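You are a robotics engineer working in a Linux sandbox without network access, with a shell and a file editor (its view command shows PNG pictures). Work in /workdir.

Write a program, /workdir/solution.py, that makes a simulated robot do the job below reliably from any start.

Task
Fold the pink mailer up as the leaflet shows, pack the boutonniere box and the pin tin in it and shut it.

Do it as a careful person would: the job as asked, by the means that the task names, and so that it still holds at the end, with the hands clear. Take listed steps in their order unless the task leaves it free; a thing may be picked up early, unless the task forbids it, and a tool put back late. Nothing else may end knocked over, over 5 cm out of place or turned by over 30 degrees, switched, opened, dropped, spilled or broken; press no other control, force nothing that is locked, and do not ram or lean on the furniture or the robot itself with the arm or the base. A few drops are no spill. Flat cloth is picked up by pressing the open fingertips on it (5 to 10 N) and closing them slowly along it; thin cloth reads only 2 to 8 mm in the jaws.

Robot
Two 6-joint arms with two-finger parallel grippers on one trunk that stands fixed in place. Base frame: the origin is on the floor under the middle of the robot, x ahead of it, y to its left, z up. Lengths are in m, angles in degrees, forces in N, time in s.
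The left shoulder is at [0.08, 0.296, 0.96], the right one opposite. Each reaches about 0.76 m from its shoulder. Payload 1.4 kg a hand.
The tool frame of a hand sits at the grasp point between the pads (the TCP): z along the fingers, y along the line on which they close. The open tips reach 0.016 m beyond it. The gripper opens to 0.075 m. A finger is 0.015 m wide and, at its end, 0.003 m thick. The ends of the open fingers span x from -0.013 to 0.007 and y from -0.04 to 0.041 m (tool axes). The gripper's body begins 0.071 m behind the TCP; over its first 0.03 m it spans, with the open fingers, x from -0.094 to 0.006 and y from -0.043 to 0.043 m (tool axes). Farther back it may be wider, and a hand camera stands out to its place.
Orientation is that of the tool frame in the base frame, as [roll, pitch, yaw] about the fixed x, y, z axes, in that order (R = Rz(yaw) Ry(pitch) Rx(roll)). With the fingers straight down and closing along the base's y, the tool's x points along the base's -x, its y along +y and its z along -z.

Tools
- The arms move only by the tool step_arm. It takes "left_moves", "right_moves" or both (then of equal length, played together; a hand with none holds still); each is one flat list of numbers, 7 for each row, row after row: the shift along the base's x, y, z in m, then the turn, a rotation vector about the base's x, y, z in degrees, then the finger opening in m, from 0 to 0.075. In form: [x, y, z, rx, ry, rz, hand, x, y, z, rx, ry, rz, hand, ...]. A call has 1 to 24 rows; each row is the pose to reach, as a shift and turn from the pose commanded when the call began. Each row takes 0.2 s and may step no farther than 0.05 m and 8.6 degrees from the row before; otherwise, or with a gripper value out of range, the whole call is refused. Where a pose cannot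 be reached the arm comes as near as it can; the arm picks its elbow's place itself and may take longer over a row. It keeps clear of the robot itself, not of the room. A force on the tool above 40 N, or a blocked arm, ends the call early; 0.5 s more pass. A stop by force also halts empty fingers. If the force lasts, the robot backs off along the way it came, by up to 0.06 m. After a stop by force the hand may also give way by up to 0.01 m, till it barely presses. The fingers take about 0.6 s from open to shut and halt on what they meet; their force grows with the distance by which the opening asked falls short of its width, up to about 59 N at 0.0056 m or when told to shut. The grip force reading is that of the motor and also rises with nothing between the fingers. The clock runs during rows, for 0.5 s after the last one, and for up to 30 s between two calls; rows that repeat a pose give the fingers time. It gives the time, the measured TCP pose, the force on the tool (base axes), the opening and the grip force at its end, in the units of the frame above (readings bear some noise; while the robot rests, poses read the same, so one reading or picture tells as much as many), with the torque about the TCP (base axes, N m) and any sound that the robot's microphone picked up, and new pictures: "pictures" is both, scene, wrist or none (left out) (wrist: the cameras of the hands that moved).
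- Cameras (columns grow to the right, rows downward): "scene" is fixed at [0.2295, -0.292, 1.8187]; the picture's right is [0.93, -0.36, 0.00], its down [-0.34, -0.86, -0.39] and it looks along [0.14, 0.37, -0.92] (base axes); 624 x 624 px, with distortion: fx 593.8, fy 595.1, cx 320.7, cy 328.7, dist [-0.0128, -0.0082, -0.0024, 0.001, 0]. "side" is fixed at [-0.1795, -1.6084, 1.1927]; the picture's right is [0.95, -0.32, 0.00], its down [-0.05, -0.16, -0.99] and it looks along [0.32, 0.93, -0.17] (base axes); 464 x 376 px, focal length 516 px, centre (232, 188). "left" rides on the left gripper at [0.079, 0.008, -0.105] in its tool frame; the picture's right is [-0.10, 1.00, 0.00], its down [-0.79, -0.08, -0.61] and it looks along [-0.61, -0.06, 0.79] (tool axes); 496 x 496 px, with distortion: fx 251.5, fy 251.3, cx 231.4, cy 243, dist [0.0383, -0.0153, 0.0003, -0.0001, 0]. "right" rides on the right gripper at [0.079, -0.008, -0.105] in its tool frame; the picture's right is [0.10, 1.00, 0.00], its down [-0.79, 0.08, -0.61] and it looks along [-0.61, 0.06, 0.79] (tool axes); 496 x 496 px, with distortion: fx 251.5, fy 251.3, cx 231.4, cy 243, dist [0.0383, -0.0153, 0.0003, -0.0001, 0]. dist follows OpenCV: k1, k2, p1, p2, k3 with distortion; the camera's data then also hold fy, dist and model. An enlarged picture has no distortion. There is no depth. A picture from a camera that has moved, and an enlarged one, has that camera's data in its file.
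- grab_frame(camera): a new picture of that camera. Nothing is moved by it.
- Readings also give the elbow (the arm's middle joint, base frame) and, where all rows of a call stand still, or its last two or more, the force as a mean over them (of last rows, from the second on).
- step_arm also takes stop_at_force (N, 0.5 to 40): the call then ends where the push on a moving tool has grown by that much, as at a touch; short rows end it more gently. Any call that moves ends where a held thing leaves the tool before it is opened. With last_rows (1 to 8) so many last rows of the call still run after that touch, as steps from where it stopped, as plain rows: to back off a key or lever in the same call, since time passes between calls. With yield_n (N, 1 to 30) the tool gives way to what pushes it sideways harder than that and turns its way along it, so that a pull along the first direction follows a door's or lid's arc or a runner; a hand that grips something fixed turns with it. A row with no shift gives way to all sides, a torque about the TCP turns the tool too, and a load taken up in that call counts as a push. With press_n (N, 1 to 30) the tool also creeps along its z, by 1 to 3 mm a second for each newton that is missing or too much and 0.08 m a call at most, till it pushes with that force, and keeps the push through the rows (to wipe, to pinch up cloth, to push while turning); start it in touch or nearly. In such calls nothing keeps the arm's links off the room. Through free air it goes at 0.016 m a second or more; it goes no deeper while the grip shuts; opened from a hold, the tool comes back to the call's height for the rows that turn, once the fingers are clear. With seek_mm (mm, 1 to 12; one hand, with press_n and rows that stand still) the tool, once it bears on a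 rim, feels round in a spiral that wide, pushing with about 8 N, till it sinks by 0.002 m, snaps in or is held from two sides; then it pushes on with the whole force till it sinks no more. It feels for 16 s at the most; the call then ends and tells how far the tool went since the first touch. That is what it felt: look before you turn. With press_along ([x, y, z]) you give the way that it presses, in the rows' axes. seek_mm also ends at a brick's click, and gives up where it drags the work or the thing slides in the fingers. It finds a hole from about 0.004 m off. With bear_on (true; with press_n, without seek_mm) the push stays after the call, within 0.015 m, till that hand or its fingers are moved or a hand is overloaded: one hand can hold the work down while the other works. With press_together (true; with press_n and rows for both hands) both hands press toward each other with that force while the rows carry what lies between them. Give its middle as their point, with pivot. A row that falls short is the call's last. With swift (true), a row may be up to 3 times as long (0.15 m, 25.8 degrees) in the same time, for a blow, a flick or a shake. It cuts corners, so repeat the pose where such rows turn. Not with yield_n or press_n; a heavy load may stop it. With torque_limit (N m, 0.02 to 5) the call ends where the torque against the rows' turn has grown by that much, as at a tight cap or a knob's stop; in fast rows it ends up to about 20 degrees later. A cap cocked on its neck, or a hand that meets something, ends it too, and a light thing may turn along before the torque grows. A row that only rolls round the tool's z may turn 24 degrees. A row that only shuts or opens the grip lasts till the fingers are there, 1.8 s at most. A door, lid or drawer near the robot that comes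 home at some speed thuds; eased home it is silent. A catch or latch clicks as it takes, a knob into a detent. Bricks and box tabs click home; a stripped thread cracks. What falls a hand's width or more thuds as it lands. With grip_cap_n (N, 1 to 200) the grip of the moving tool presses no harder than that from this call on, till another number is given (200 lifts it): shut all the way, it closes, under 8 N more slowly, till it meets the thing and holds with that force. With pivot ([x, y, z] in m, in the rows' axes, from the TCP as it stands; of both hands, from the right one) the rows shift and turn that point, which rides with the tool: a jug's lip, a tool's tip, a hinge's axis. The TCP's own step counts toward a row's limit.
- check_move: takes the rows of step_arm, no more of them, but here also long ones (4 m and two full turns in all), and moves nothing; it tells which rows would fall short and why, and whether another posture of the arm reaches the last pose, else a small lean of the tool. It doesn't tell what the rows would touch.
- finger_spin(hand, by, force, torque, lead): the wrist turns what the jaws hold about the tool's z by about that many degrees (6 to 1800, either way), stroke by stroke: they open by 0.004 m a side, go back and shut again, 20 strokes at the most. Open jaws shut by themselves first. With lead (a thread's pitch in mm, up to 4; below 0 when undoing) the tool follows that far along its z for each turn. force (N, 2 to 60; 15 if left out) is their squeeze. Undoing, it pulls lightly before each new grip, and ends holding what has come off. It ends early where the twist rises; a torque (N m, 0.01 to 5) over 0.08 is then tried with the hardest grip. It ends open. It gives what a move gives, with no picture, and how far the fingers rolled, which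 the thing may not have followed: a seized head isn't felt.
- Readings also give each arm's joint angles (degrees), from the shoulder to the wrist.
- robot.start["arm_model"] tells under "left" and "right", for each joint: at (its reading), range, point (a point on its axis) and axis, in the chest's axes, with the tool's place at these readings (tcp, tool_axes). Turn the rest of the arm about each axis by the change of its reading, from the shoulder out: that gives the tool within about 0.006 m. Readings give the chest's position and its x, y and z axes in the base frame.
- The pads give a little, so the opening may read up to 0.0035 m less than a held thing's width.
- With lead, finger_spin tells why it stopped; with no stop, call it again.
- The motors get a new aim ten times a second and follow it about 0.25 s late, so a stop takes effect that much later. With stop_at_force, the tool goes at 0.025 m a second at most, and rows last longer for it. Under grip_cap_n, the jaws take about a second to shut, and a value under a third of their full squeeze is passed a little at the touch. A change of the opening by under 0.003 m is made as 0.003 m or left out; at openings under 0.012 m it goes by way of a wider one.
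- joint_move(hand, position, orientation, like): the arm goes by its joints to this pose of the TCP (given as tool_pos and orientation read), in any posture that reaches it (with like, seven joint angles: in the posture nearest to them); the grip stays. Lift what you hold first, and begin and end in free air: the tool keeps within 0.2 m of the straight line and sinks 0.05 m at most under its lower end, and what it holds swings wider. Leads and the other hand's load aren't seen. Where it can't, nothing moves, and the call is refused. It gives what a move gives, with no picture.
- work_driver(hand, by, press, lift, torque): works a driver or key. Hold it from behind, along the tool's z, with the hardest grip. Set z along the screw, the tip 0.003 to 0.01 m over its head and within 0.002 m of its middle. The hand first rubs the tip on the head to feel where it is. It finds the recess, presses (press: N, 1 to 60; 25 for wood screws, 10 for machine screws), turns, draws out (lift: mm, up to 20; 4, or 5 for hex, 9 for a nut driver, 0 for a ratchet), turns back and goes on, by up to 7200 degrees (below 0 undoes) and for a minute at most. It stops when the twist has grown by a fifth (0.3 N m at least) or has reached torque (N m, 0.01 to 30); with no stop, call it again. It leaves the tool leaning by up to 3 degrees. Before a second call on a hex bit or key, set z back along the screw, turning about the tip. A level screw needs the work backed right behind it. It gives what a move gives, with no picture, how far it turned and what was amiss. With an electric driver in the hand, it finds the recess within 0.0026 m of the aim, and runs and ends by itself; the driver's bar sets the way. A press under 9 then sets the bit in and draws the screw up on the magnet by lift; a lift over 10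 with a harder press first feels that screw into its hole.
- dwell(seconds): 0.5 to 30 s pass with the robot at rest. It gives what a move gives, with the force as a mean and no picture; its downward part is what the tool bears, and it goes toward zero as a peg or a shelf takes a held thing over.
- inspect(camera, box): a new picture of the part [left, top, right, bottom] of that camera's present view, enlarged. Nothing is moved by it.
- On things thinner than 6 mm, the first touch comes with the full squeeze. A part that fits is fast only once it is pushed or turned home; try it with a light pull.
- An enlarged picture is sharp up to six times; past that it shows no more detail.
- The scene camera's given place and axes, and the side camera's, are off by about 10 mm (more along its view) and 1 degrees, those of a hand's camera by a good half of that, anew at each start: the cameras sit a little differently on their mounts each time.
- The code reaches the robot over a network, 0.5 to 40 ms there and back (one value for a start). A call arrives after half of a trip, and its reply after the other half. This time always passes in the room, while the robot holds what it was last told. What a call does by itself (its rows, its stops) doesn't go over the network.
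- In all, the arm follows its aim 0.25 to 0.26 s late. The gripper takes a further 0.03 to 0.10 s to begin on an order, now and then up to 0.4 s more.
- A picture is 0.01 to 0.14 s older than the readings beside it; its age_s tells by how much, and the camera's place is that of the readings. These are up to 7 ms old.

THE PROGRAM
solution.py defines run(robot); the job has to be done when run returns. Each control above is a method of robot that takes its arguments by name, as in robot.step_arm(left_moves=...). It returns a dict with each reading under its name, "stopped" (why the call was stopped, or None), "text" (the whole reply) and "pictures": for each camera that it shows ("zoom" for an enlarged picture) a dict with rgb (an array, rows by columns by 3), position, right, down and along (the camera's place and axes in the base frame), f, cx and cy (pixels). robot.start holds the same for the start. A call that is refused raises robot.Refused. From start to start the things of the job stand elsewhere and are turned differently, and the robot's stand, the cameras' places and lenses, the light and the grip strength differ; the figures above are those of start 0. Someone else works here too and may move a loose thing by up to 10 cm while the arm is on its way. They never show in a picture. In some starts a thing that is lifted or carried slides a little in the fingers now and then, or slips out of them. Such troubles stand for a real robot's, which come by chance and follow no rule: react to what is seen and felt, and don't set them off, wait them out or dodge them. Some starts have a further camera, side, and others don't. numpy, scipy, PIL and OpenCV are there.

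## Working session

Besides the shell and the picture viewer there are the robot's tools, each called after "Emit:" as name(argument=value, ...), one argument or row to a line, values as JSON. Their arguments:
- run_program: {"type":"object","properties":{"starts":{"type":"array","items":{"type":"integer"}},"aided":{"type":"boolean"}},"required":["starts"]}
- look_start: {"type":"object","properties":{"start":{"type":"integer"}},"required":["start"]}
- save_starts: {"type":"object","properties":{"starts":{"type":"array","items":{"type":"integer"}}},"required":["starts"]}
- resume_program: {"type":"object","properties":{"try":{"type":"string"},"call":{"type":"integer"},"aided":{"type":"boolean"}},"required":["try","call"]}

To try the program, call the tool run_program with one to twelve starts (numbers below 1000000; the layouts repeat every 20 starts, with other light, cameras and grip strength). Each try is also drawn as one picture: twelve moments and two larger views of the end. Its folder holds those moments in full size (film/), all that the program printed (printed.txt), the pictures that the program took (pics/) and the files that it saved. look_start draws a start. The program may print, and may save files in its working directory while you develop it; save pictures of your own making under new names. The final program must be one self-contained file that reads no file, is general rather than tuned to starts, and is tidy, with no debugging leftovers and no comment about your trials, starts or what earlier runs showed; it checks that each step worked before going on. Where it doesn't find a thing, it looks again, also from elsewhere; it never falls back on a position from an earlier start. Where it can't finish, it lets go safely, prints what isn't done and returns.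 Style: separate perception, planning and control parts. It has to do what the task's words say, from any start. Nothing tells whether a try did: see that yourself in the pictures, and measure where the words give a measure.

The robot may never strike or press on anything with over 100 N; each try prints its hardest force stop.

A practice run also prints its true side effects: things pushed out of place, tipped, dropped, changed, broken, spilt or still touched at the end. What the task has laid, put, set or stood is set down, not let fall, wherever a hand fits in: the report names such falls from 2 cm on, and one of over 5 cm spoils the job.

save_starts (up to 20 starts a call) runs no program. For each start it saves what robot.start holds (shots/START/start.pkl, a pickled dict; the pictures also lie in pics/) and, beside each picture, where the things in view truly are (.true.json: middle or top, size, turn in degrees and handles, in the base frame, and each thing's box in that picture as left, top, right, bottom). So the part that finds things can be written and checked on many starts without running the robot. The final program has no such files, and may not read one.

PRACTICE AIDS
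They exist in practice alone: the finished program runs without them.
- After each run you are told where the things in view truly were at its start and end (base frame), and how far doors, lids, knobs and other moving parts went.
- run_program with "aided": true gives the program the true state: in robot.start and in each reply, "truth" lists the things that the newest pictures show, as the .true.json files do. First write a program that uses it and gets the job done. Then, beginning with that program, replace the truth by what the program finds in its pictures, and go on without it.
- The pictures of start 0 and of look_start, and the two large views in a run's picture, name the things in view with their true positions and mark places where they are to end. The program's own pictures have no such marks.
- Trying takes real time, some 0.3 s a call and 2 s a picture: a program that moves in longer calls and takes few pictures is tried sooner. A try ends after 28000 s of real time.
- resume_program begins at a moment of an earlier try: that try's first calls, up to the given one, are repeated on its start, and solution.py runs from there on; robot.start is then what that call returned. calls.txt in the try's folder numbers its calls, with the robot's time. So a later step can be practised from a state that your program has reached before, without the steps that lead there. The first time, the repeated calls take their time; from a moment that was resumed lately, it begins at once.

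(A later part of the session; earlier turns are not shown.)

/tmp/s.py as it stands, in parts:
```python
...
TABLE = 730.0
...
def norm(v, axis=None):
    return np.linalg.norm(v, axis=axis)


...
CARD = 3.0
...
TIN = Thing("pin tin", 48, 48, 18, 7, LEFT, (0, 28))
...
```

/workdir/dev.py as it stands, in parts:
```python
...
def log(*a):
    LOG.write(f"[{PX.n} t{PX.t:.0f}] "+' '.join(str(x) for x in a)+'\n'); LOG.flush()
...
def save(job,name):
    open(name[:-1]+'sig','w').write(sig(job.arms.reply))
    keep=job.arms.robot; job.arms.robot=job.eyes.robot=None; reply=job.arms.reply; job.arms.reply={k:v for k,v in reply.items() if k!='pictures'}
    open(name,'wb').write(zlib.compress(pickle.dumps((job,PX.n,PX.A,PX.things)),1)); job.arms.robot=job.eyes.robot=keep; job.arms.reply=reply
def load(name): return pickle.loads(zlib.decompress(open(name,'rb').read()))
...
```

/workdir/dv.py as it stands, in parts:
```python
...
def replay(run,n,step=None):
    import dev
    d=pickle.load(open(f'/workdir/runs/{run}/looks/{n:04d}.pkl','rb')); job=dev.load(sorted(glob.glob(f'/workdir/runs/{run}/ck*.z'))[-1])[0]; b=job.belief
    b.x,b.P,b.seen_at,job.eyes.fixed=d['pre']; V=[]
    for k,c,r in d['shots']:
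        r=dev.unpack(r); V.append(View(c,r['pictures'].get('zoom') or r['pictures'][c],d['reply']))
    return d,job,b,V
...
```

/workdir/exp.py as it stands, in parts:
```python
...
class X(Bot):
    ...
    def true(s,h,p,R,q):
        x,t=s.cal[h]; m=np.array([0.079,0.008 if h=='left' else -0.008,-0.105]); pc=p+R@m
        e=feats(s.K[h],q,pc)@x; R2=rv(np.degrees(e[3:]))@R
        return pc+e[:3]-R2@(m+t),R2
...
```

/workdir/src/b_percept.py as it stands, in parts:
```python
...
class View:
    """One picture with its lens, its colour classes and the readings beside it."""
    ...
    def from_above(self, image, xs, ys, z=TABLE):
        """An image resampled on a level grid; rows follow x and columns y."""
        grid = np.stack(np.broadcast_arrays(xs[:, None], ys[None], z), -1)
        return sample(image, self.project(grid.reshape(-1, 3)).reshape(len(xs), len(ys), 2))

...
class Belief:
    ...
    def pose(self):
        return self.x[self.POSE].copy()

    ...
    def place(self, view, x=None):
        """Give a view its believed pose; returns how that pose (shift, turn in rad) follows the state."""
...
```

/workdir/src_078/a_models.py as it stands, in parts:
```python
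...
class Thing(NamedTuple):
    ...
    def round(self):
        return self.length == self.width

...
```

```bash
cd /workdir; cat dv.py; sed -n 22,94p src/b_percept.py; python3 - <<'E'
from PIL import Image
ims=[Image.open(f'runs/078_start45/pics/{n}.png').convert('RGB').resize((420,420)) for n in ('002_scene','018_scene','021_left','026_left','028_left')]
c=Image.open('runs/078_start45/pics/018_scene.png').convert('RGB').crop((202,210,282,290)).resize((420,420),Image.BICUBIC)
W=Image.new('RGB',(1260,840))
for i,m in enumerate(ims+[c]): W.paste(m,(420*(i%3),420*(i//3)))
W.save('v/a.png')
E
```

```text
"""dev helpers"""
import sys,pickle,time,glob,json; sys.path.insert(0,'/workdir/src'); sys.path.insert(0,'/workdir')
from b_percept import *
from PIL import Image
np.set_printoptions(suppress=True,linewidth=170,precision=2)
def overlay(b,v,S=1.5):
    uv,n,band,J,sc=b._model(v,b.x); im=cv2.resize(v.rgb.astype(np.uint8),None,fx=S,fy=S,interpolation=cv2.INTER_CUBIC)
    if len(uv):
        off,ok=find_steps(v,uv,n,band,2.5+.6*sc); good=ok&(np.abs(off)<2.5*np.hypot(.35,.3*sc)); rob=sample(v.robot,uv+n*(band[:,None]+4))>.5
        for p,g,r in zip(uv,good,rob): cv2.circle(im,tuple(int(round(a)) for a in (p+.5)*S-.5),1,(0,255,0) if g else (0,128,255) if r else (255,255,0),-1)
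    return im
def grid(ims,cols,size,f='/workdir/v/a.png'):
    ims=[cv2.resize(i,(size,size),interpolation=cv2.INTER_AREA) for i in ims]; ims+=[ims[0]*0]*(-len(ims)%cols)
    Image.fromarray(np.vstack([np.hstack(ims[i:i+cols]) for i in range(0,len(ims),cols)])).save(f)
def replay(run,n,step=None):
    import dev
    d=pickle.load(open(f'/workdir/runs/{run}/looks/{n:04d}.pkl','rb')); job=dev.load(sorted(glob.glob(f'/workdir/runs/{run}/ck*.z'))[-1])[0]; b=job.belief
    b.x,b.P,b.seen_at,job.eyes.fixed=d['pre']; V=[]
    for k,c,r in d['shots']:
        r=dev.unpack(r); V.append(View(c,r['pictures'].get('zoom') or r['pictures'][c],d['reply']))
    return d,job,b,V
def truth_belief(b,d):
    t=b.clone(); t.x[:3]=d['pose']
    for k,a in d['A'].items(): t.x[3+HINGES.index(k)]=a
    return t
def relook(run,n,doubts=None):
    """run Eyes.look again on the stored pictures"""
    import dev,time
    d,job,b,V=replay(run,n); e=job.eyes; e.belief=b
    e.close=lambda c,p,r:next(v for v in V if (v.hand or 'scene')==c); e.whole=lambda c,r:[v for v in V if (v.hand or 'scene')==c][-1]
    t=time.process_time(); e.look(d['reply'],d['cameras'],d['shift'],d['doubts'] if doubts is None else doubts); t=time.process_time()-t
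    dev.PX=type('P',(),dict(A=d['A'],T=d['seen'],pose=d['pose'])); print(n,[round(b.clone().see(v),2) for v in V],dev.report(b),f'{t:.1f}s'); return d,job,b,V
class View:
    """One picture with its lens, its colour classes and the readings beside it."""

    def __init__(self, camera, picture, reply):
        self.hand = camera if camera in SIDE else None
        self.arm = read_arm(reply, camera) if self.hand else None
        self.width = reply[camera + "_width"] * 1000 if self.hand else None
        self.given = (np.array(picture["position"]) * 1000,
                      rotation(rotvec(np.array([picture[k] for k in ("right", "down", "along")], float).T)))
        self.position, self.axes = self.given
        self.focal = vec(picture["f"], picture.get("fy", picture["f"]))
        self.centre = vec(picture["cx"], picture["cy"])
        self.distortion = picture.get("dist", [0] * 5)
        self.size = vec(*picture["rgb"].shape[1::-1])
        self.rgb = cv2.GaussianBlur(picture["rgb"].astype(np.float32), (0, 0), 0.7)
        r, g, b = cv2.split(self.rgb)
        total = r + g + b + 30
        self.magenta = r + b - 2 * g
        self.pink = np.clip((self.magenta / total - 0.035) / 0.08, 0, 1)
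        self.wood = np.clip(((g - b) / total - 0.035) / 0.04, 0, 1) * (1 - self.pink)
        known = self.pink + self.wood > 0.7
        self.light = total / (np.median(total[known]) if known.any() else total.mean())
        plain = np.clip(1 - 1.5 * (self.pink + self.wood), 0, 1)
        self.robot = plain * np.clip((0.72 - self.light) / 0.1, 0, 1) if self.hand else plain
        table = self.wood > 0.7 if (self.wood > 0.7).any() else total > 0
        self.blue = (b + 10) / (np.median(b[table]) + 10)
        self.bare = self.wood * ((g - b) / total > 0.62 * np.median(((g - b) / total)[table]))
        self.warm = np.clip(1 + ((r - g) / total - np.median(((r - g) / total)[table])) / 0.08, -0.3, 1.1)
        self.white = np.clip((self.blue - 1.25) / 0.35, 0, 1) * (1 - self.pink)

    def carried(self, reply):
        """This view's lens at the place to which the hand has since carried it."""
        view = copy(self)
        if self.hand:
            view.arm = read_arm(reply, self.hand)
            turn = view.arm[2] @ self.arm[2].T
            view.given = view.arm[1] + turn @ (self.given[0] - self.arm[1]), turn @ self.given[1]
        return view

    def local(self, points):
        return (np.atleast_2d(points) - self.position) @ self.axes

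    def project(self, points):
        """Pixels of points; those behind the camera or far off its axis land outside."""
        d = self.local(points)
        x, y = (d[:, :2] / np.maximum(d[:, 2:], 1e-3)).clip(-2, 2).T
        k1, k2, p1, p2, k3 = self.distortion
        r = np.minimum(x * x + y * y, 3)
        gain = 1 + r * (k1 + r * (k2 + r * k3))
        bent = np.c_[x * gain + 2 * p1 * x * y + p2 * (r + 2 * x * x),
                     y * gain + p1 * (r + 2 * y * y) + 2 * p2 * x * y]
        return self.centre + self.focal * bent

    def holds(self, uv, border=3):
        return ((uv > border) & (uv < self.size - 1 - border)).all(-1)

    def pull(self, points, normals):
        """How each point's pixel moves along its normal per mm of the point's motion."""
        d = self.local(points)
        n = normals * self.focal / d[:, 2:]
        return np.c_[n, -(n * d[:, :2]).sum(1) / d[:, 2]] @ self.axes.T

    def from_above(self, image, xs, ys, z=TABLE):
        """An image resampled on a level grid; rows follow x and columns y."""
        grid = np.stack(np.broadcast_arrays(xs[:, None], ys[None], z), -1)
        return sample(image, self.project(grid.reshape(-1, 3)).reshape(len(xs), len(ys), 2))

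    def cast(self, points, z=TABLE):
        """Where the rays through points meet a level plane."""
        rays = points - self.position
        return (self.position + rays * ((z - self.position[2]) / rays[:, 2:]))[:, :2]
```

View /workdir/v/a.png

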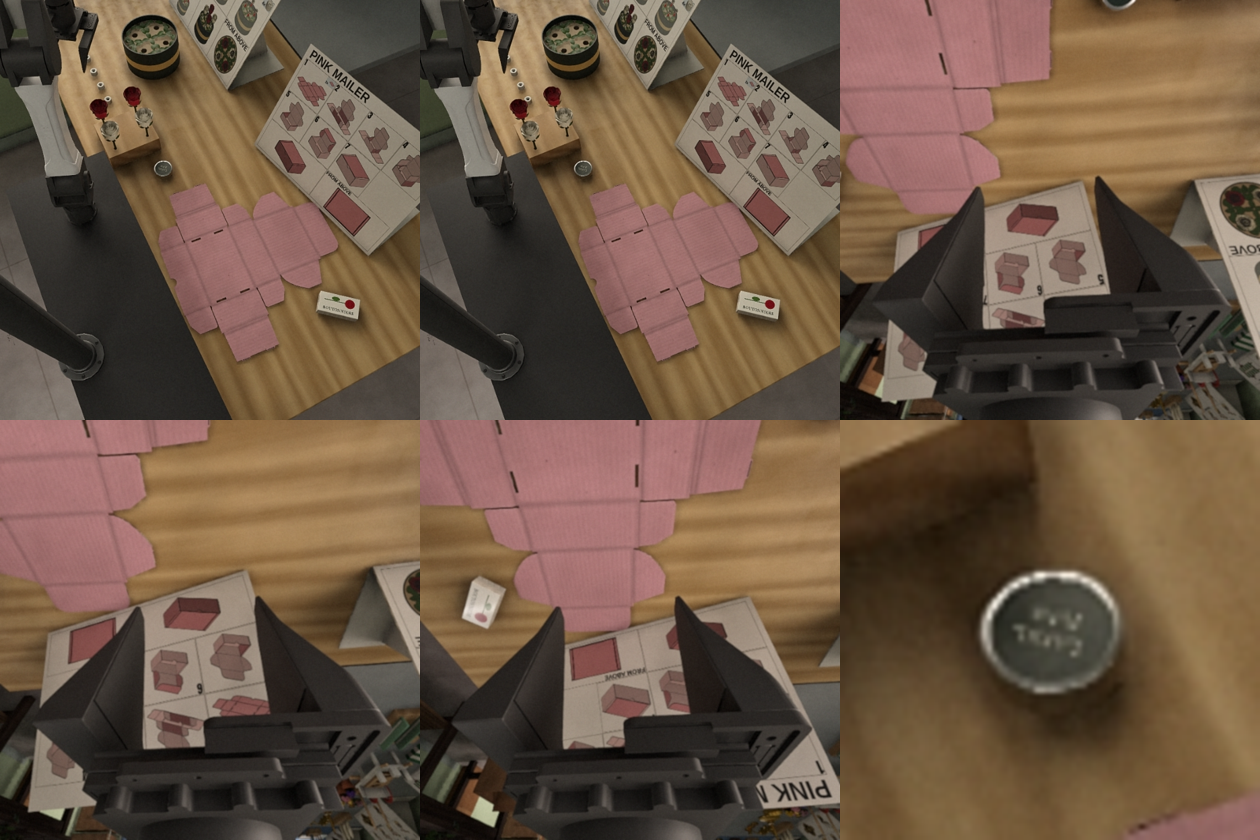

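```bash
cd /workdir; ls shots/5 shots/5/pics; python3 -c "
import json
for t in json.load(open('shots/5/pics/000_scene.true.json'))[:0]: print(t)
d=json.load(open('shots/5/pics/000_scene.true.json')); print(type(d)); print(str(d)[:600])"; ls -d runs/07*/pics/002_scene.png runs/06*/pics/002_scene.png | wc -l; ls -d runs/*/pics/002_scene.png | cut -d/ -f2 | sed 's/.*start//' | sort -un | tr '\n' ' '; df -h /workdir | tail -1; nproc
```

```text
shots/5:
pics
start.pkl

shots/5/pics:
000_left.json
000_left.png
000_left.true.json
000_right.json
000_right.png
000_right.true.json
000_scene.json
000_scene.png
000_scene.true.json
000_side.json
000_side.png
000_side.true.json
78
0 1 2 3 4 5 6 7 8 9 10 11 12 13 14 15 16 17 18 19 20 21 22 23 24 25 26 27 28 29 30 31 32 33 34 35 36 37 38 39 40 41 42 43 44 45 47 48 52 57 58 59 /dev/vda        252G   25G   57G  30% /
2Traceback (most recent call last):
  File "<string>", line 3, in <module>
    for t in json.load(open('shots/5/pics/000_scene.true.json'))[:0]: print(t)
             ~~~~~~~~~~~~~~~~~~~~~~~~~~~~~~~~~~~~~~~~~~~~~~~~~~~^^^^
KeyError: slice(None, 0, None)
```

```bash
cd /workdir; python3 -c "
import json
d=json.load(open('shots/5/pics/000_scene.true.json')); print(d.keys()); 
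for k,v in d.items(): print(k,str(v)[:300])
for s in range(20):
  out={}
  for c in ('scene','left','right','side'):
    try: d=json.load(open(f'shots/{s}/pics/000_{c}.true.json'))
    except: continue
    for t in d['things']:
      if t['name'] in ('pin tin','boutonniere box'): out[t['name'][:3]]=[round(x*1000) for x in t['centre'][:2]]+[t.get('yaw')]
  print(s,out)
"; sed -n '/^def sample/,/^class View/p' src/b_percept.py; sed -n '/class Thing/,/^def /p' src/a_models.py
```

```text
dict_keys(['time_s', 'things'])
time_s 0.0
things [{'name': 'pink mailer', 'centre': [0.301, 0.092, 0.731], 'size': [0.176, 0.113, 0.003], 'yaw': -95.0, 'tilt': 0, 'foot_top_z': [0.73, 0.733], 'box': [241, 308, 343, 392]}, {'name': 'boutonniere box', 'centre': [0.494, -0.122, 0.742], 'size': [0.09, 0.046, 0.024], 'yaw': -41.0, 'tilt': 0, 'foot_top_
0 {'bou': [572, -164, -158.0], 'pin': [299, 377, 121.0]}
1 {'bou': [647, -196, -101.0], 'pin': [509, 418, -42.0]}
2 {'bou': [458, -185, -48.0], 'pin': [448, 316, 1.0]}
3 {'bou': [467, -245, 132.0], 'pin': [489, 353, 49.0]}
4 {'bou': [391, -160, -120.0], 'pin': [576, 253, -93.0]}
5 {'bou': [494, -122, -41.0], 'pin': [287, 394, 136.0]}
6 {'bou': [515, -135, -9.0], 'pin': [477, 454, 141.0]}
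7 {'bou': [369, -146, -133.0], 'pin': [532, 373, -102.0]}
8 {'bou': [446, -294, 90.0], 'pin': [502, 304, -19.0]}
9 {'bou': [432, -177, -165.0], 'pin': [280, 375, -76.0]}
10 {'bou': [242, -270, 94.0], 'pin': [494, 301, 105.0]}
11 {'bou': [460, -260, -63.0], 'pin': [546, 275, -1.0]}
12 {'bou': [515, -144, 11.0], 'pin': [456, 414, 99.0]}
13 {'bou': [489, -340, 12.0], 'pin': [590, 391, -145.0]}
14 {'bou': [590, -98, 175.0], 'pin': [621, 407, -133.0]}
15 {'bou': [512, -202, -52.0], 'pin': [408, 294, -126.0]}
16 {'bou': [492, -272, -147.0], 'pin': [476, 327, -133.0]}
17 {'bou': [454, -172, -43.0], 'pin': [478, 308, 52.0]}
18 {'bou': [492, -182, -115.0], 'pin': [246, 363, 129.0]}
19 {'bou': [550, -200, -56.0], 'pin': [375, 327, 10.0]}
def sample(image, uv):
    uv = np.asarray(uv, np.float32)
    grid = uv if uv.ndim == 3 else uv[:, None]
    values = cv2.remap(image, grid[..., 0], grid[..., 1], cv2.INTER_LINEAR)
    return values if uv.ndim == 3 else values[:, 0]


class View:
class Thing(NamedTuple):
    """Something to pack: its size, how high above its foot it is held, and where it goes."""
    name: str
    length: float
    width: float
    height: float
    hold: float
    packer: str
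    berth: tuple

    @property
    def round(self):
        return self.length == self.width

    def rim(self, grow=0.0):
        """Points round its foot, with their outward normals."""
        if self.round:
            out = np.array([rz(a)[:, 0] for a in range(0, 360, 12)])
            return out * (self.width / 2 + grow), out
        a, b = self.length / 2 + grow, self.width / 2 + grow
        rows = [(u * a, s * b, 0, 0, s, 0) for s in (1, -1) for u in np.linspace(-0.92, 0.92, 14)]
        rows += [(s * a, u * b, 0, s, 0, 0) for s in (1, -1) for u in np.linspace(-0.85, 0.85, 8)]
        return np.hsplit(np.array(rows, float), 2)


BOX = Thing("boutonniere box", 90, 46, 24, 11, RIGHT, (3, -27))
TIN = Thing("pin tin", 48, 48, 18, 7, LEFT, (0, 28))


def hand_points(width):
```

```bash
cd /workdir; cat > t_sc.py <<'E'
from dv import *
import re,os,hashlib
TRUE={}
for s in range(20):
    for c in ('scene','left','right','side'):
        try: d=json.load(open(f'shots/{s}/pics/000_{c}.true.json'))
        except: continue
        for t in d['things']:
            if t['name'] in ('pin tin','boutonniere box'): TRUE[s,t['name']]=np.array(t['centre'][:2])*1000
def views():
    by={}
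    for f in sorted(glob.glob('runs/0[5-9]*/pics/002_scene.png')): by[int(re.findall(r'start(\d+)',f)[0])]=f
    for s,f in sorted(by.items()):
        p=json.load(open(f[:-3]+'json')); p['rgb']=np.array(Image.open(f).convert('RGB'))
        if p['rgb'].shape[0]!=624: continue
        yield s,View('scene',p,{})
def maps(view,thing,middle=(450,60),span=(320,480),floor=0):
    cell, half = 2.0, 17 if thing.round else 33
    xs, ys = (np.arange(c - r - half * cell, c + r + half * cell, cell) for c, r in zip(middle, span))
    white, warm, light, ground = (view.from_above(image, xs, ys, TABLE + floor + thing.height) for image in (view.white, view.warm, view.light, view.pink if floor else view.wood))
    grid=np.moveaxis(np.mgrid[-half:half + 1, -half:half + 1], 0, -1) * cell
    def mean(image, mask): return cv2.matchTemplate(image, (mask / mask.sum()).astype(np.float32), cv2.TM_CCORR)
    def likeness(image, pattern): return cv2.matchTemplate(image, pattern.astype(np.float32), cv2.TM_CCOEFF_NORMED).clip(0, 1)
    out = norm(grid, 2) - thing.width / 2
    lid = likeness(light, np.interp(out, [-5, -2, 2], [0, 1.3, 0.8]))
    parts=dict(lid=lid,warm=likeness(warm,out>0),cold=1-mean(warm.clip(0,1),out<-4),ground=0.3+0.7*mean(ground,(out>6)&(out<16)),
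       ring=likeness(view.from_above(view.blue,xs,ys,TABLE+thing.height),np.interp(out,[-6,-2,2],[0.3,1,0])))
    return xs[half:-half],ys[half:-half],parts
if __name__=='__main__':
    for s,v in views():
        xs,ys,P=maps(v,TIN); t=TRUE[s%20,TIN.name]
        near=np.hypot(xs[:,None]-t[0],ys[None]-t[1])<45
        row=f'{s:3d}'
        for m in (np.sqrt(P['warm']*P['lid'])*P['cold']*P['ground'],np.sqrt(P['warm']*np.maximum(P['lid'],P['ring']))*P['cold']*P['ground'],P['warm']*P['cold']*P['ground']):
            i=np.unravel_index((m*near).argmax(),m.shape); k=np.unravel_index((m*~near).argmax(),m.shape)
            row+=f' | {m[i]:.2f} false {m[k]:.2f} ({xs[k[0]]:.0f},{ys[k[1]]:.0f})'
        print(row,' '.join(f'{n}{a[i]:.2f}' for n,a in P.items()))
E
python3 t_sc.py
```

```text
  0 | 0.55 false 0.13 (306,-280) | 0.78 false 0.42 (616,-136) | 0.92 false 0.48 (616,-136) lid0.32 warm0.93 cold0.98 ground1.00 ring0.67
  1 | 0.80 false 0.43 (334,536) | 0.80 false 0.43 (334,536) | 0.91 false 0.54 (334,534) lid0.70 warm0.93 cold1.00 ground0.98 ring0.19
  2 | 0.85 false 0.45 (216,536) | 0.85 false 0.45 (216,536) | 0.93 false 0.53 (318,538) lid0.72 warm0.93 cold1.00 ground1.00 ring0.22
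  3 | 0.84 false 0.51 (252,418) | 0.84 false 0.51 (252,418) | 0.94 false 0.58 (352,418) lid0.68 warm0.94 cold1.00 ground1.00 ring0.37
  4 | 0.82 false 0.13 (692,-270) | 0.82 false 0.41 (412,-142) | 0.95 false 0.47 (414,-140) lid0.71 warm0.95 cold1.00 ground1.00 ring0.35
  5 | 0.77 false 0.22 (156,474) | 0.77 false 0.37 (490,-116) | 0.94 false 0.40 (490,-114) lid0.62 warm0.94 cold1.00 ground1.00 ring0.59
  6 | 0.82 false 0.17 (312,538) | 0.82 false 0.34 (500,-126) | 0.91 false 0.38 (500,-126) lid0.73 warm0.92 cold1.00 ground1.00 ring0.27
  7 | 0.87 false 0.10 (676,-238) | 0.87 false 0.41 (382,-128) | 0.94 false 0.46 (384,-128) lid0.80 warm0.94 cold1.00 ground1.00 ring0.34
  8 | 0.83 false 0.47 (296,408) | 0.83 false 0.47 (296,408) | 0.92 false 0.57 (294,406) lid0.73 warm0.92 cold1.00 ground1.00 ring0.29
  9 | 0.87 false 0.24 (240,396) | 0.87 false 0.40 (436,-158) | 0.93 false 0.47 (244,402) lid0.81 warm0.93 cold1.00 ground1.00 ring0.56
 10 | 0.86 false 0.47 (280,392) | 0.86 false 0.47 (274,-296) | 0.95 false 0.63 (278,390) lid0.76 warm0.95 cold1.00 ground1.00 ring0.27
 11 | 0.84 false 0.14 (220,342) | 0.84 false 0.41 (436,-226) | 0.95 false 0.42 (438,-226) lid0.75 warm0.95 cold1.00 ground1.00 ring0.22
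 12 | 0.76 false 0.40 (354,538) | 0.76 false 0.40 (354,538) | 0.93 false 0.54 (456,538) lid0.62 warm0.93 cold1.00 ground1.00 ring0.33
 13 | 0.81 false 0.42 (276,460) | 0.81 false 0.42 (276,460) | 0.94 false 0.51 (276,458) lid0.69 warm0.94 cold1.00 ground1.00 ring0.18
 14 | 0.85 false 0.38 (664,392) | 0.85 false 0.49 (640,-112) | 0.93 false 0.56 (642,-112) lid0.70 warm0.93 cold1.00 ground1.00 ring0.14
 15 | 0.77 false 0.40 (230,518) | 0.77 false 0.45 (518,-184) | 0.94 false 0.53 (228,520) lid0.63 warm0.94 cold1.00 ground1.00 ring0.30
 16 | 0.82 false 0.50 (332,450) | 0.82 false 0.50 (332,450) | 0.93 false 0.58 (232,446) lid0.71 warm0.93 cold1.00 ground1.00 ring0.31
 17 | 0.80 false 0.36 (206,498) | 0.80 false 0.36 (206,498) | 0.92 false 0.50 (308,494) lid0.70 warm0.93 cold1.00 ground1.00 ring0.10
 18 | 0.83 false 0.22 (134,472) | 0.83 false 0.33 (504,-162) | 0.93 false 0.36 (504,-162) lid0.73 warm0.93 cold1.00 ground1.00 ring0.44
 19 | 0.77 false 0.14 (318,494) | 0.77 false 0.41 (554,-174) | 0.94 false 0.45 (556,-176) lid0.55 warm0.94 cold1.00 ground1.00 ring0.53
 20 | 0.59 false 0.10 (494,-286) | 0.82 false 0.40 (606,-142) | 0.92 false 0.46 (606,-142) lid0.33 warm0.93 cold1.00 ground1.00 ring0.73
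 21 | 0.83 false 0.25 (536,454) | 0.83 false 0.37 (664,-166) | 0.94 false 0.41 (664,-164) lid0.73 warm0.94 cold1.00 ground1.00 ring0.29
 22 | 0.81 false 0.26 (420,280) | 0.81 false 0.43 (426,-178) | 0.94 false 0.49 (426,-178) lid0.68 warm0.95 cold1.00 ground1.00 ring0.45
 23 | 0.86 false 0.40 (518,388) | 0.86 false 0.44 (372,468) | 0.94 false 0.57 (512,392) lid0.79 warm0.94 cold1.00 ground1.00 ring0.30
 24 | 0.83 false 0.24 (278,538) | 0.83 false 0.34 (418,-130) | 0.93 false 0.37 (420,-130) lid0.68 warm0.93 cold1.00 ground1.00 ring0.40
 25 | 0.82 false 0.40 (206,528) | 0.82 false 0.41 (304,526) | 0.95 false 0.53 (206,524) lid0.71 warm0.95 cold1.00 ground1.00 ring0.65
 26 | 0.76 false 0.13 (580,-312) | 0.76 false 0.42 (498,-146) | 0.94 false 0.45 (498,-146) lid0.61 warm0.94 cold1.00 ground1.00 ring0.39
 27 | 0.86 false 0.22 (162,376) | 0.86 false 0.40 (376,-110) | 0.94 false 0.43 (376,-108) lid0.74 warm0.94 cold1.00 ground1.00 ring0.45
 28 | 0.83 false 0.42 (316,446) | 0.83 false 0.42 (316,446) | 0.92 false 0.53 (212,444) lid0.74 warm0.92 cold1.00 ground1.00 ring0.10
 29 | 0.82 false 0.15 (166,482) | 0.82 false 0.41 (460,-170) | 0.94 false 0.47 (460,-170) lid0.72 warm0.94 cold1.00 ground1.00 ring0.61
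 30 | 0.86 false 0.44 (356,442) | 0.86 false 0.46 (240,-284) | 0.95 false 0.57 (358,442) lid0.73 warm0.95 cold1.00 ground1.00 ring0.27
 31 | 0.82 false 0.51 (246,452) | 0.82 false 0.51 (246,452) | 0.94 false 0.64 (244,452) lid0.65 warm0.94 cold1.00 ground1.00 ring0.17
 32 | 0.75 false 0.48 (368,516) | 0.75 false 0.48 (368,516) | 0.94 false 0.58 (466,516) lid0.51 warm0.94 cold1.00 ground1.00 ring0.46
 33 | 0.81 false 0.45 (286,462) | 0.81 false 0.45 (286,462) | 0.93 false 0.54 (284,458) lid0.61 warm0.93 cold1.00 ground1.00 ring0.30
 34 | 0.85 false 0.14 (292,-252) | 0.85 false 0.48 (604,-104) | 0.94 false 0.55 (606,-104) lid0.70 warm0.94 cold1.00 ground1.00 ring0.21
 35 | 0.47 false 0.15 (272,-330) | 0.65 false 0.36 (486,-184) | 0.81 false 0.40 (486,-184) lid0.32 warm0.93 cold1.00 ground0.87 ring0.53
 36 | 0.83 false 0.16 (146,88) | 0.83 false 0.40 (498,-250) | 0.95 false 0.45 (498,-250) lid0.66 warm0.95 cold1.00 ground1.00 ring0.29
 37 | 0.85 false 0.37 (272,490) | 0.85 false 0.42 (418,-158) | 0.94 false 0.57 (274,490) lid0.77 warm0.94 cold1.00 ground1.00 ring0.25
 38 | 0.62 false 0.16 (300,538) | 0.78 false 0.32 (500,-180) | 0.92 false 0.37 (500,-180) lid0.43 warm0.94 cold0.98 ground1.00 ring0.68
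 39 | 0.83 false 0.32 (278,524) | 0.83 false 0.44 (554,-198) | 0.96 false 0.52 (278,518) lid0.70 warm0.96 cold1.00 ground1.00 ring0.59
 40 | 0.77 false 0.78 (284,420) | 0.77 false 0.78 (284,420) | 0.93 false 0.93 (284,420) lid0.63 warm0.93 cold1.00 ground1.00 ring0.37
 41 | 0.77 false 0.12 (562,-290) | 0.77 false 0.37 (640,-170) | 0.94 false 0.41 (640,-170) lid0.61 warm0.94 cold1.00 ground1.00 ring0.21
 42 | 0.85 false 0.42 (298,516) | 0.85 false 0.42 (298,516) | 0.95 false 0.58 (298,514) lid0.67 warm0.95 cold1.00 ground1.00 ring0.30
 43 | 0.82 false 0.51 (252,452) | 0.82 false 0.51 (252,452) | 0.94 false 0.62 (354,450) lid0.62 warm0.94 cold1.00 ground1.00 ring0.35
 44 | 0.82 false 0.15 (418,520) | 0.82 false 0.41 (392,-144) | 0.95 false 0.46 (392,-144) lid0.64 warm0.95 cold1.00 ground1.00 ring0.35
 45 | 0.30 false 0.19 (150,486) | 0.81 false 0.41 (472,-100) | 0.92 false 0.47 (472,-100) lid0.10 warm0.96 cold0.96 ground1.00 ring0.74
 47 | 0.85 false 0.14 (758,-132) | 0.85 false 0.38 (398,-120) | 0.94 false 0.44 (400,-120) lid0.77 warm0.94 cold1.00 ground1.00 ring0.37
 48 | 0.89 false 0.37 (308,418) | 0.89 false 0.48 (210,418) | 0.94 false 0.55 (208,418) lid0.83 warm0.94 cold1.00 ground1.00 ring0.24
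 52 | 0.72 false 0.44 (350,516) | 0.73 false 0.44 (350,516) | 0.91 false 0.53 (452,516) lid0.57 warm0.92 cold0.99 ground1.00 ring0.60
 57 | 0.78 false 0.43 (318,486) | 0.78 false 0.45 (462,-166) | 0.95 false 0.57 (318,484) lid0.59 warm0.95 cold1.00 ground1.00 ring0.26
 58 | 0.79 false 0.17 (202,374) | 0.79 false 0.34 (470,-146) | 0.93 false 0.45 (204,380) lid0.68 warm0.93 cold1.00 ground1.00 ring0.44
 59 | 0.83 false 0.46 (296,522) | 0.83 false 0.46 (296,522) | 0.94 false 0.55 (396,520) lid0.73 warm0.94 cold1.00 ground1.00 ring0.55
```

```bash
cd /workdir; cat > t_sc2.py <<'E'
from t_sc import *
def maps2(view,thing,middle=(450,60),span=(320,480),floor=0):
    cell, half = 2.0, 17
    xs, ys = (np.arange(c - r - half * cell, c + r + half * cell, cell) for c, r in zip(middle, span))
    white, warm, light, ground,blue = (view.from_above(image, xs, ys, TABLE + floor + thing.height) for image in (view.white, view.warm, view.light, view.pink+view.wood,view.blue))
    grid=np.moveaxis(np.mgrid[-half:half + 1, -half:half + 1], 0, -1) * cell
    def mean(image, mask): return cv2.matchTemplate(image, (mask / mask.sum()).astype(np.float32), cv2.TM_CCORR)
    def likeness(image, pattern): return cv2.matchTemplate(image, pattern.astype(np.float32), cv2.TM_CCOEFF_NORMED).clip(0, 1)
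    out = norm(grid, 2) - thing.width / 2
    parts=dict(lid=likeness(light, np.interp(out, [-5, -2, 2], [0, 1.3, 0.8])),warm=likeness(warm,out>0),cold=1-mean(warm.clip(0,1),out<-4),ground=0.3+0.7*mean(ground,(out>6)&(out<16)),
       dark=1-mean(white,out<-6),rim=likeness(blue,np.interp(out,[-6,-2,2],[0,1,0])))
    return xs[half:-half],ys[half:-half],parts
if __name__=='__main__':
    for s,v in views():
        xs,ys,P=maps2(v,TIN); t=TRUE[s%20,TIN.name]
        near=np.hypot(xs[:,None]-t[0],ys[None]-t[1])<55
        row=f'{s:3d}'; b=P['warm']*P['cold']*P['ground']
        for m in (b*P['dark'],b*(.5+.5*P['dark']),b*np.sqrt(P['rim']),b):
            i=np.unravel_index((m*near).argmax(),m.shape); k=np.unravel_index((m*~near).argmax(),m.shape)
            row+=f' | {m[i]:.2f} f {m[k]:.2f} ({xs[k[0]]:.0f},{ys[k[1]]:.0f})'
        print(row,' '.join(f'{n}{P[n][i]:.2f}' for n in ('dark','rim')))
E
python3 t_sc2.py
```

```text
  0 | 0.91 f 0.18 (218,-144) | 0.92 f 0.28 (614,-138) | 0.75 f 0.30 (614,-136) | 0.92 f 0.50 (614,-138) dark1.00 rim0.67
  1 | 0.91 f 0.53 (334,534) | 0.91 f 0.53 (334,534) | 0.61 f 0.34 (334,536) | 0.91 f 0.54 (334,534) dark1.00 rim0.45
  2 | 0.93 f 0.52 (216,534) | 0.93 f 0.52 (216,534) | 0.64 f 0.34 (318,538) | 0.93 f 0.53 (318,538) dark1.00 rim0.47
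  3 | 0.94 f 0.57 (352,418) | 0.94 f 0.58 (352,418) | 0.71 f 0.36 (252,418) | 0.94 f 0.58 (352,418) dark1.00 rim0.57
  4 | 0.95 f 0.23 (358,538) | 0.95 f 0.29 (358,538) | 0.73 f 0.28 (412,-144) | 0.95 f 0.48 (414,-142) dark1.00 rim0.55
  5 | 0.94 f 0.29 (154,472) | 0.94 f 0.29 (154,472) | 0.81 f 0.22 (494,-118) | 0.94 f 0.40 (490,-114) dark1.00 rim0.74
  6 | 0.91 f 0.26 (312,538) | 0.91 f 0.26 (312,538) | 0.66 f 0.21 (502,-126) | 0.91 f 0.38 (500,-126) dark1.00 rim0.52
  7 | 0.94 f 0.13 (166,-112) | 0.94 f 0.27 (382,-130) | 0.73 f 0.29 (382,-128) | 0.94 f 0.49 (382,-130) dark1.00 rim0.60
  8 | 0.92 f 0.55 (294,406) | 0.92 f 0.56 (294,406) | 0.66 f 0.37 (294,408) | 0.92 f 0.57 (294,406) dark1.00 rim0.52
  9 | 0.93 f 0.14 (130,-210) | 0.93 f 0.26 (434,-158) | 0.82 f 0.28 (436,-158) | 0.93 f 0.47 (436,-158) dark1.00 rim0.77
 10 | 0.95 f 0.59 (278,390) | 0.95 f 0.61 (278,390) | 0.69 f 0.40 (278,390) | 0.95 f 0.63 (278,390) dark1.00 rim0.53
 11 | 0.95 f 0.15 (218,344) | 0.95 f 0.23 (448,-248) | 0.67 f 0.23 (438,-226) | 0.95 f 0.42 (438,-226) dark1.00 rim0.47
 12 | 0.93 f 0.53 (456,538) | 0.93 f 0.54 (456,538) | 0.68 f 0.36 (456,536) | 0.93 f 0.54 (456,538) dark1.00 rim0.52
 13 | 0.94 f 0.48 (380,458) | 0.94 f 0.49 (276,458) | 0.64 f 0.24 (454,-354) | 0.94 f 0.51 (276,458) dark1.00 rim0.42
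 14 | 0.93 f 0.15 (276,464) | 0.93 f 0.31 (638,-112) | 0.60 f 0.33 (638,-112) | 0.93 f 0.56 (640,-112) dark1.00 rim0.39
 15 | 0.94 f 0.45 (332,520) | 0.94 f 0.49 (332,520) | 0.67 f 0.27 (520,-186) | 0.94 f 0.53 (228,520) dark1.00 rim0.50
 16 | 0.93 f 0.57 (232,446) | 0.93 f 0.57 (232,446) | 0.69 f 0.37 (332,448) | 0.93 f 0.58 (232,446) dark1.00 rim0.55
 17 | 0.92 f 0.49 (308,494) | 0.92 f 0.50 (308,494) | 0.55 f 0.29 (308,494) | 0.92 f 0.50 (308,494) dark1.00 rim0.36
 18 | 0.93 f 0.26 (132,470) | 0.93 f 0.26 (132,470) | 0.75 f 0.20 (504,-164) | 0.93 f 0.37 (504,-162) dark1.00 rim0.64
 19 | 0.94 f 0.16 (396,528) | 0.94 f 0.25 (560,-178) | 0.76 f 0.26 (558,-178) | 0.94 f 0.46 (558,-178) dark1.00 rim0.65
 20 | 0.92 f 0.15 (150,494) | 0.92 f 0.26 (604,-144) | 0.77 f 0.28 (604,-142) | 0.92 f 0.47 (606,-142) dark0.99 rim0.69
 21 | 0.94 f 0.17 (208,44) | 0.94 f 0.22 (664,-168) | 0.69 f 0.23 (664,-168) | 0.94 f 0.41 (664,-164) dark1.00 rim0.54
 22 | 0.94 f 0.30 (718,-212) | 0.94 f 0.30 (718,-212) | 0.76 f 0.30 (428,-180) | 0.94 f 0.51 (428,-180) dark1.00 rim0.65
 23 | 0.94 f 0.49 (270,468) | 0.94 f 0.52 (270,468) | 0.71 f 0.40 (270,468) | 0.94 f 0.55 (270,468) dark1.00 rim0.57
 24 | 0.93 f 0.28 (380,538) | 0.93 f 0.29 (380,538) | 0.73 f 0.21 (418,-132) | 0.93 f 0.38 (420,-130) dark1.00 rim0.59
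 25 | 0.95 f 0.52 (206,526) | 0.95 f 0.53 (206,526) | 0.85 f 0.35 (306,528) | 0.95 f 0.53 (206,524) dark1.00 rim0.81
 26 | 0.93 f 0.24 (322,538) | 0.94 f 0.34 (320,538) | 0.74 f 0.25 (500,-146) | 0.94 f 0.45 (498,-146) dark1.00 rim0.55
 27 | 0.94 f 0.27 (232,524) | 0.94 f 0.27 (232,524) | 0.75 f 0.27 (376,-110) | 0.94 f 0.45 (376,-110) dark1.00 rim0.65
 28 | 0.92 f 0.53 (316,444) | 0.92 f 0.53 (214,444) | 0.57 f 0.33 (212,446) | 0.92 f 0.53 (212,444) dark1.00 rim0.38
 29 | 0.94 f 0.18 (162,482) | 0.94 f 0.28 (458,-172) | 0.83 f 0.29 (458,-170) | 0.94 f 0.49 (460,-170) dark1.00 rim0.78
 30 | 0.95 f 0.57 (358,442) | 0.95 f 0.57 (358,442) | 0.68 f 0.34 (356,440) | 0.95 f 0.57 (358,442) dark1.00 rim0.51
 31 | 0.94 f 0.59 (244,452) | 0.94 f 0.62 (244,452) | 0.60 f 0.43 (246,452) | 0.94 f 0.64 (244,452) dark1.00 rim0.38
 32 | 0.94 f 0.56 (366,514) | 0.94 f 0.57 (366,514) | 0.72 f 0.33 (466,516) | 0.94 f 0.58 (466,516) dark1.00 rim0.59
 33 | 0.93 f 0.54 (284,460) | 0.93 f 0.54 (284,458) | 0.67 f 0.32 (388,460) | 0.93 f 0.54 (284,458) dark0.99 rim0.48
 34 | 0.94 f 0.19 (216,-84) | 0.94 f 0.30 (602,-104) | 0.65 f 0.32 (602,-104) | 0.94 f 0.55 (604,-104) dark1.00 rim0.44
 35 | 0.66 f 0.30 (756,-278) | 0.73 f 0.30 (756,-278) | 0.59 f 0.24 (488,-186) | 0.81 f 0.41 (486,-184) dark0.82 rim0.47
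 36 | 0.94 f 0.18 (144,172) | 0.95 f 0.25 (496,-254) | 0.68 f 0.27 (496,-254) | 0.95 f 0.46 (498,-252) dark1.00 rim0.49
 37 | 0.94 f 0.45 (274,488) | 0.94 f 0.51 (274,488) | 0.67 f 0.34 (274,488) | 0.94 f 0.57 (274,490) dark1.00 rim0.50
 38 | 0.92 f 0.29 (192,538) | 0.92 f 0.32 (192,538) | 0.78 f 0.21 (500,-182) | 0.92 f 0.37 (500,-180) dark1.00 rim0.72
 39 | 0.96 f 0.48 (278,520) | 0.96 f 0.50 (278,518) | 0.84 f 0.30 (556,-200) | 0.96 f 0.52 (278,518) dark1.00 rim0.76
 40 | 0.93 f 0.44 (284,430) | 0.93 f 0.47 (284,430) | 0.72 f 0.29 (580,-128) | 0.93 f 0.51 (284,430) dark1.00 rim0.60
 41 | 0.94 f 0.13 (702,-292) | 0.94 f 0.23 (640,-174) | 0.61 f 0.24 (640,-172) | 0.94 f 0.42 (640,-170) dark1.00 rim0.42
 42 | 0.94 f 0.55 (298,514) | 0.94 f 0.57 (298,514) | 0.72 f 0.36 (298,514) | 0.95 f 0.58 (298,514) dark1.00 rim0.51
 43 | 0.94 f 0.61 (354,450) | 0.94 f 0.61 (354,450) | 0.70 f 0.36 (352,448) | 0.94 f 0.62 (354,450) dark1.00 rim0.52
 44 | 0.95 f 0.17 (136,-126) | 0.95 f 0.25 (392,-146) | 0.71 f 0.27 (392,-146) | 0.95 f 0.46 (392,-144) dark1.00 rim0.53
 45 | 0.92 f 0.30 (722,-208) | 0.92 f 0.30 (722,-208) | 0.74 f 0.28 (476,-102) | 0.92 f 0.49 (472,-100) dark1.00 rim0.64
 47 | 0.94 f 0.22 (182,-26) | 0.94 f 0.25 (398,-122) | 0.74 f 0.26 (398,-122) | 0.94 f 0.46 (400,-120) dark1.00 rim0.61
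 48 | 0.94 f 0.54 (210,418) | 0.94 f 0.55 (208,418) | 0.69 f 0.44 (210,418) | 0.94 f 0.55 (208,418) dark1.00 rim0.54
 52 | 0.91 f 0.51 (452,516) | 0.91 f 0.52 (452,516) | 0.77 f 0.34 (450,518) | 0.91 f 0.53 (452,516) dark1.00 rim0.72
 57 | 0.94 f 0.50 (318,484) | 0.94 f 0.53 (318,484) | 0.63 f 0.29 (466,-170) | 0.95 f 0.57 (318,484) dark1.00 rim0.45
 58 | 0.93 f 0.14 (130,482) | 0.93 f 0.21 (472,-150) | 0.72 f 0.22 (470,-150) | 0.93 f 0.39 (472,-148) dark1.00 rim0.60
 59 | 0.94 f 0.54 (396,520) | 0.94 f 0.54 (396,520) | 0.80 f 0.32 (396,522) | 0.94 f 0.55 (396,520) dark1.00 rim0.73
```

```bash
cd /workdir; cat > t_sc3.py <<'E'
from t_sc import *
import dev
def scores(view,middle,span,floor):
    cell, half = 2.0, 17; thing=TIN
    xs, ys = (np.arange(c - r - half * cell, c + r + half * cell, cell) for c, r in zip(middle, span))
    white, warm, light, ground = (view.from_above(image, xs, ys, TABLE + floor + thing.height) for image in (view.white, view.warm, view.light, view.pink))
    grid=np.moveaxis(np.mgrid[-half:half + 1, -half:half + 1], 0, -1) * cell
    def mean(image, mask): return cv2.matchTemplate(image, (mask / mask.sum()).astype(np.float32), cv2.TM_CCORR)
    def likeness(image, pattern): return cv2.matchTemplate(image, pattern.astype(np.float32), cv2.TM_CCOEFF_NORMED).clip(0, 1)
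    out = norm(grid, 2) - thing.width / 2
    w=likeness(warm,out>0); r=(1-mean(warm.clip(0,1),out<-4))*(0.3+0.7*mean(ground,(out>6)&(out<16)))
    return f"old {(np.sqrt(w*likeness(light, np.interp(out, [-5, -2, 2], [0, 1.3, 0.8])))*r).max():.2f} dark {(w*r*(1-mean(white,out<-6))).max():.2f} plain {(w*r).max():.2f}"
for run in sorted(glob.glob('runs/077_*')):
    run=run[5:]
    for l in open(f'runs/{run}/log.txt'):
        m=re.match(r'\[(\d+) t\d+\] look (\S*pack) s',l)
        if m:
            d,job,b,V=replay(run,int(m[1])); b.x=d['post'][0]; v=V[0]; b.place(v)
            print(run,m[1],scores(v,b.pose[:2],(40,60),CARD))
E
python3 t_sc3.py; sed -n '/def drawing/,/^    def [a-z]/p' src/c_plan.py;  sed -n '/def touch/,/^    def [a-z]/p' src/d_control.py; sed -n '/def grasps/,/^    def [a-z]/p' src/c_plan.py; sed -n '/^def grasp/,/^def [a-z]/p' src/c_plan.py
```

```text
077_start20 788 old 0.01 dark 0.01 plain 0.01
077_start20 796 old 0.03 dark 0.09 plain 0.39
077_start20 809 old 0.04 dark 0.09 plain 0.40
077_start20 819 old 0.49 dark 0.70 plain 0.70
077_start21 860 old 0.01 dark 0.00 plain 0.00
077_start21 870 old 0.04 dark 0.10 plain 0.46
077_start21 885 old 0.04 dark 0.11 plain 0.47
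077_start21 893 old 0.58 dark 0.87 plain 0.90
077_start22 853 old 0.01 dark 0.01 plain 0.01
077_start22 863 old 0.04 dark 0.10 plain 0.46
077_start22 875 old 0.05 dark 0.10 plain 0.43
077_start22 884 old 0.57 dark 0.85 plain 0.85
077_start26 925 old 0.01 dark 0.01 plain 0.01
077_start26 935 old 0.04 dark 0.10 plain 0.40
077_start26 950 old 0.05 dark 0.10 plain 0.42
077_start26 957 old 0.48 dark 0.70 plain 0.70
077_start27 824 old 0.01 dark 0.01 plain 0.01
077_start27 834 old 0.06 dark 0.07 plain 0.39
077_start27 848 old 0.06 dark 0.07 plain 0.39
077_start27 856 old 0.45 dark 0.68 plain 0.69
077_start28 836 old 0.01 dark 0.01 plain 0.01
077_start28 844 old 0.03 dark 0.09 plain 0.39
077_start28 858 old 0.03 dark 0.09 plain 0.39
077_start28 866 old 0.50 dark 0.71 plain 0.71
077_start33 812 old 0.00 dark 0.00 plain 0.00
077_start33 822 old 0.03 dark 0.10 plain 0.47
077_start33 834 old 0.03 dark 0.10 plain 0.46
077_start33 843 old 0.49 dark 0.92 plain 0.93
077_start34 768 old 0.01 dark 0.00 plain 0.00
077_start34 777 old 0.04 dark 0.10 plain 0.37
077_start34 790 old 0.04 dark 0.15 plain 0.37
077_start34 798 old 0.53 dark 0.90 plain 0.90
077_start36 864 old 0.01 dark 0.01 plain 0.01
077_start36 874 old 0.05 dark 0.10 plain 0.48
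077_start36 886 old 0.05 dark 0.10 plain 0.49
077_start36 896 old 0.49 dark 0.74 plain 0.75
077_start37 870 old 0.01 dark 0.01 plain 0.01
077_start37 877 old 0.05 dark 0.12 plain 0.39
077_start37 891 old 0.05 dark 0.13 plain 0.39
077_start37 898 old 0.40 dark 0.57 plain 0.57
077_start39 906 old 0.01 dark 0.01 plain 0.01
077_start39 915 old 0.04 dark 0.10 plain 0.50
077_start39 928 old 0.03 dark 0.11 plain 0.50
077_start39 937 old 0.49 dark 0.81 plain 0.81
    def drawing(self, thing, pose, obstacles):
        """Fingertips on top of a thing and the way to draw it in; None unless it lies far out."""
        def at(back):
            axes = rz(np.degrees(np.arctan2(away[1], away[0]))) @ jaws_across(hand, back)
            return Aim(top + standoff(axes, UP), axes, 12)

        hand, along = thing.packer, rz(pose[2])[:, 0]
        away = self.chains[hand].away(pose)
        top = vec(*pose[:2], thing.height) - along * (along @ away) * (thing.length - thing.width) / 2
        room, back = self.best_back(hand, lambda back: [(at(back).plus(0, 0, up), WORLD) for up in (0, 30)],
                                    (20, 30, 40, 48), 30, obstacles)
        far = norm(pose[:2] - self.chains[hand].points[1, :2]) > 525
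        return (at(back), -75 * away) if far and room > -15 else None

    def way_for(self, thing, pose):
    def touch(self, hand, aim, frame=None):
        """Feel down for the surface that is expected at an aim; returns the aim on it."""
        self.settle(hand, aim.plus(0, 0, 9), frame)
        self.move(hand, [aim.plus(0, 0, 5)], frame, step=4)
        free = self.upward_force(hand)
        for drop in np.arange(2.5, -10, -1.5):
            self.move(hand, [aim.plus(0, 0, drop)], frame)
            if self.upward_force(hand) > min(free, 2) + 4.5:
                break
        return aim.level(np.clip(self.tip(hand, aim.finger)[2], aim.tip[2] - 5, aim.tip[2] + 4) - 0.5)

    def follow(self, hand, path, stations, most=32.0, gain=0.85, lead=(0, 0, 0)):
    def grasps(self, thing, pose, backs, obstacles=None):
        """Grasps of a thing, best first: room, yaw and lean back."""
        hand, found = thing.packer, []
        for yaw in range(-100, 101, 20) if thing.round else [wrap(pose[2], 180) + k for k in (-180, 0, 180)]:
            for back in backs if abs(yaw) < 150 else []:
                aim = grasp(thing, pose, yaw, back)
                room = min(self.margin(hand, aim.plus(0, 0, up), WORLD, obstacles) for up in (0, 35, 70))
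                found.append((min(room, 35) - abs(yaw) / 30 - abs(back - 20) / 30, yaw, back))
        return sorted(found, reverse=True)

    def drawing(self, thing, pose, obstacles):
def grasp(thing, place, yaw, back):
    return Aim(vec(*place[:2], thing.hold), rz(yaw) @ jaws_across(thing.packer, back), OPEN)


def berth(thing, stray):
```

```bash
cd /workdir; grep -n "draw_in" runs/077_start21/log.txt runs/077_start39/log.txt | cut -c1-220; ls runs/078_start41/pics | grep png | tail -12
```

```text
runs/077_start21/log.txt:7:[17 t33] find park>pick>draw_in bou right [ 643.5 -195.    79. ] true [ 647. -196. -101.   12.]
runs/077_start21/log.txt:8:[28 t42] touch park>pick>draw_in r [ 641.9 -203.3   27.9] tip [  46.7 -328.5   26.2] F [-2.4, -0.5, 5.5]
runs/077_start21/log.txt:9:[31 t50] look park>pick>draw_in s [100] [410.   28.5  37.7] d[-2.2  1.1  0.2]  cpu0.1
runs/077_start21/log.txt:10:[32 t50] find pick>draw_in>locate bou None [ 581.5 -203.    78.5] true [ 584. -207. -101.   12.]
runs/077_start39/log.txt:8:[21 t40] find park>pick>draw_in bou right [ 632. -190.  -60.] true [ 622. -193.  -61.   12.]
runs/077_start39/log.txt:9:[33 t50] touch park>pick>draw_in r [ 628.6 -184.4   27. ] tip [ 361.6 -128.2   26.9] F [-0.8, -1.6, 7.3]
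runs/077_start39/log.txt:10:[36 t58] look park>pick>draw_in s [99] [392.  118.4 -32.5] d[ 5.  -0.3  0.7]  cpu0.1
runs/077_start39/log.txt:11:[37 t58] find pick>draw_in>locate bou None [ 564.  -205.5  -60. ] true [ 556. -209.  -61.   12.]
011_right.png
012_left.png
012_right.png
015_zoom.png
016_left.png
017_zoom.png
021_right.png
041_zoom.png
042_scene.png
045_right.png
064_zoom.png
065_scene.png
```

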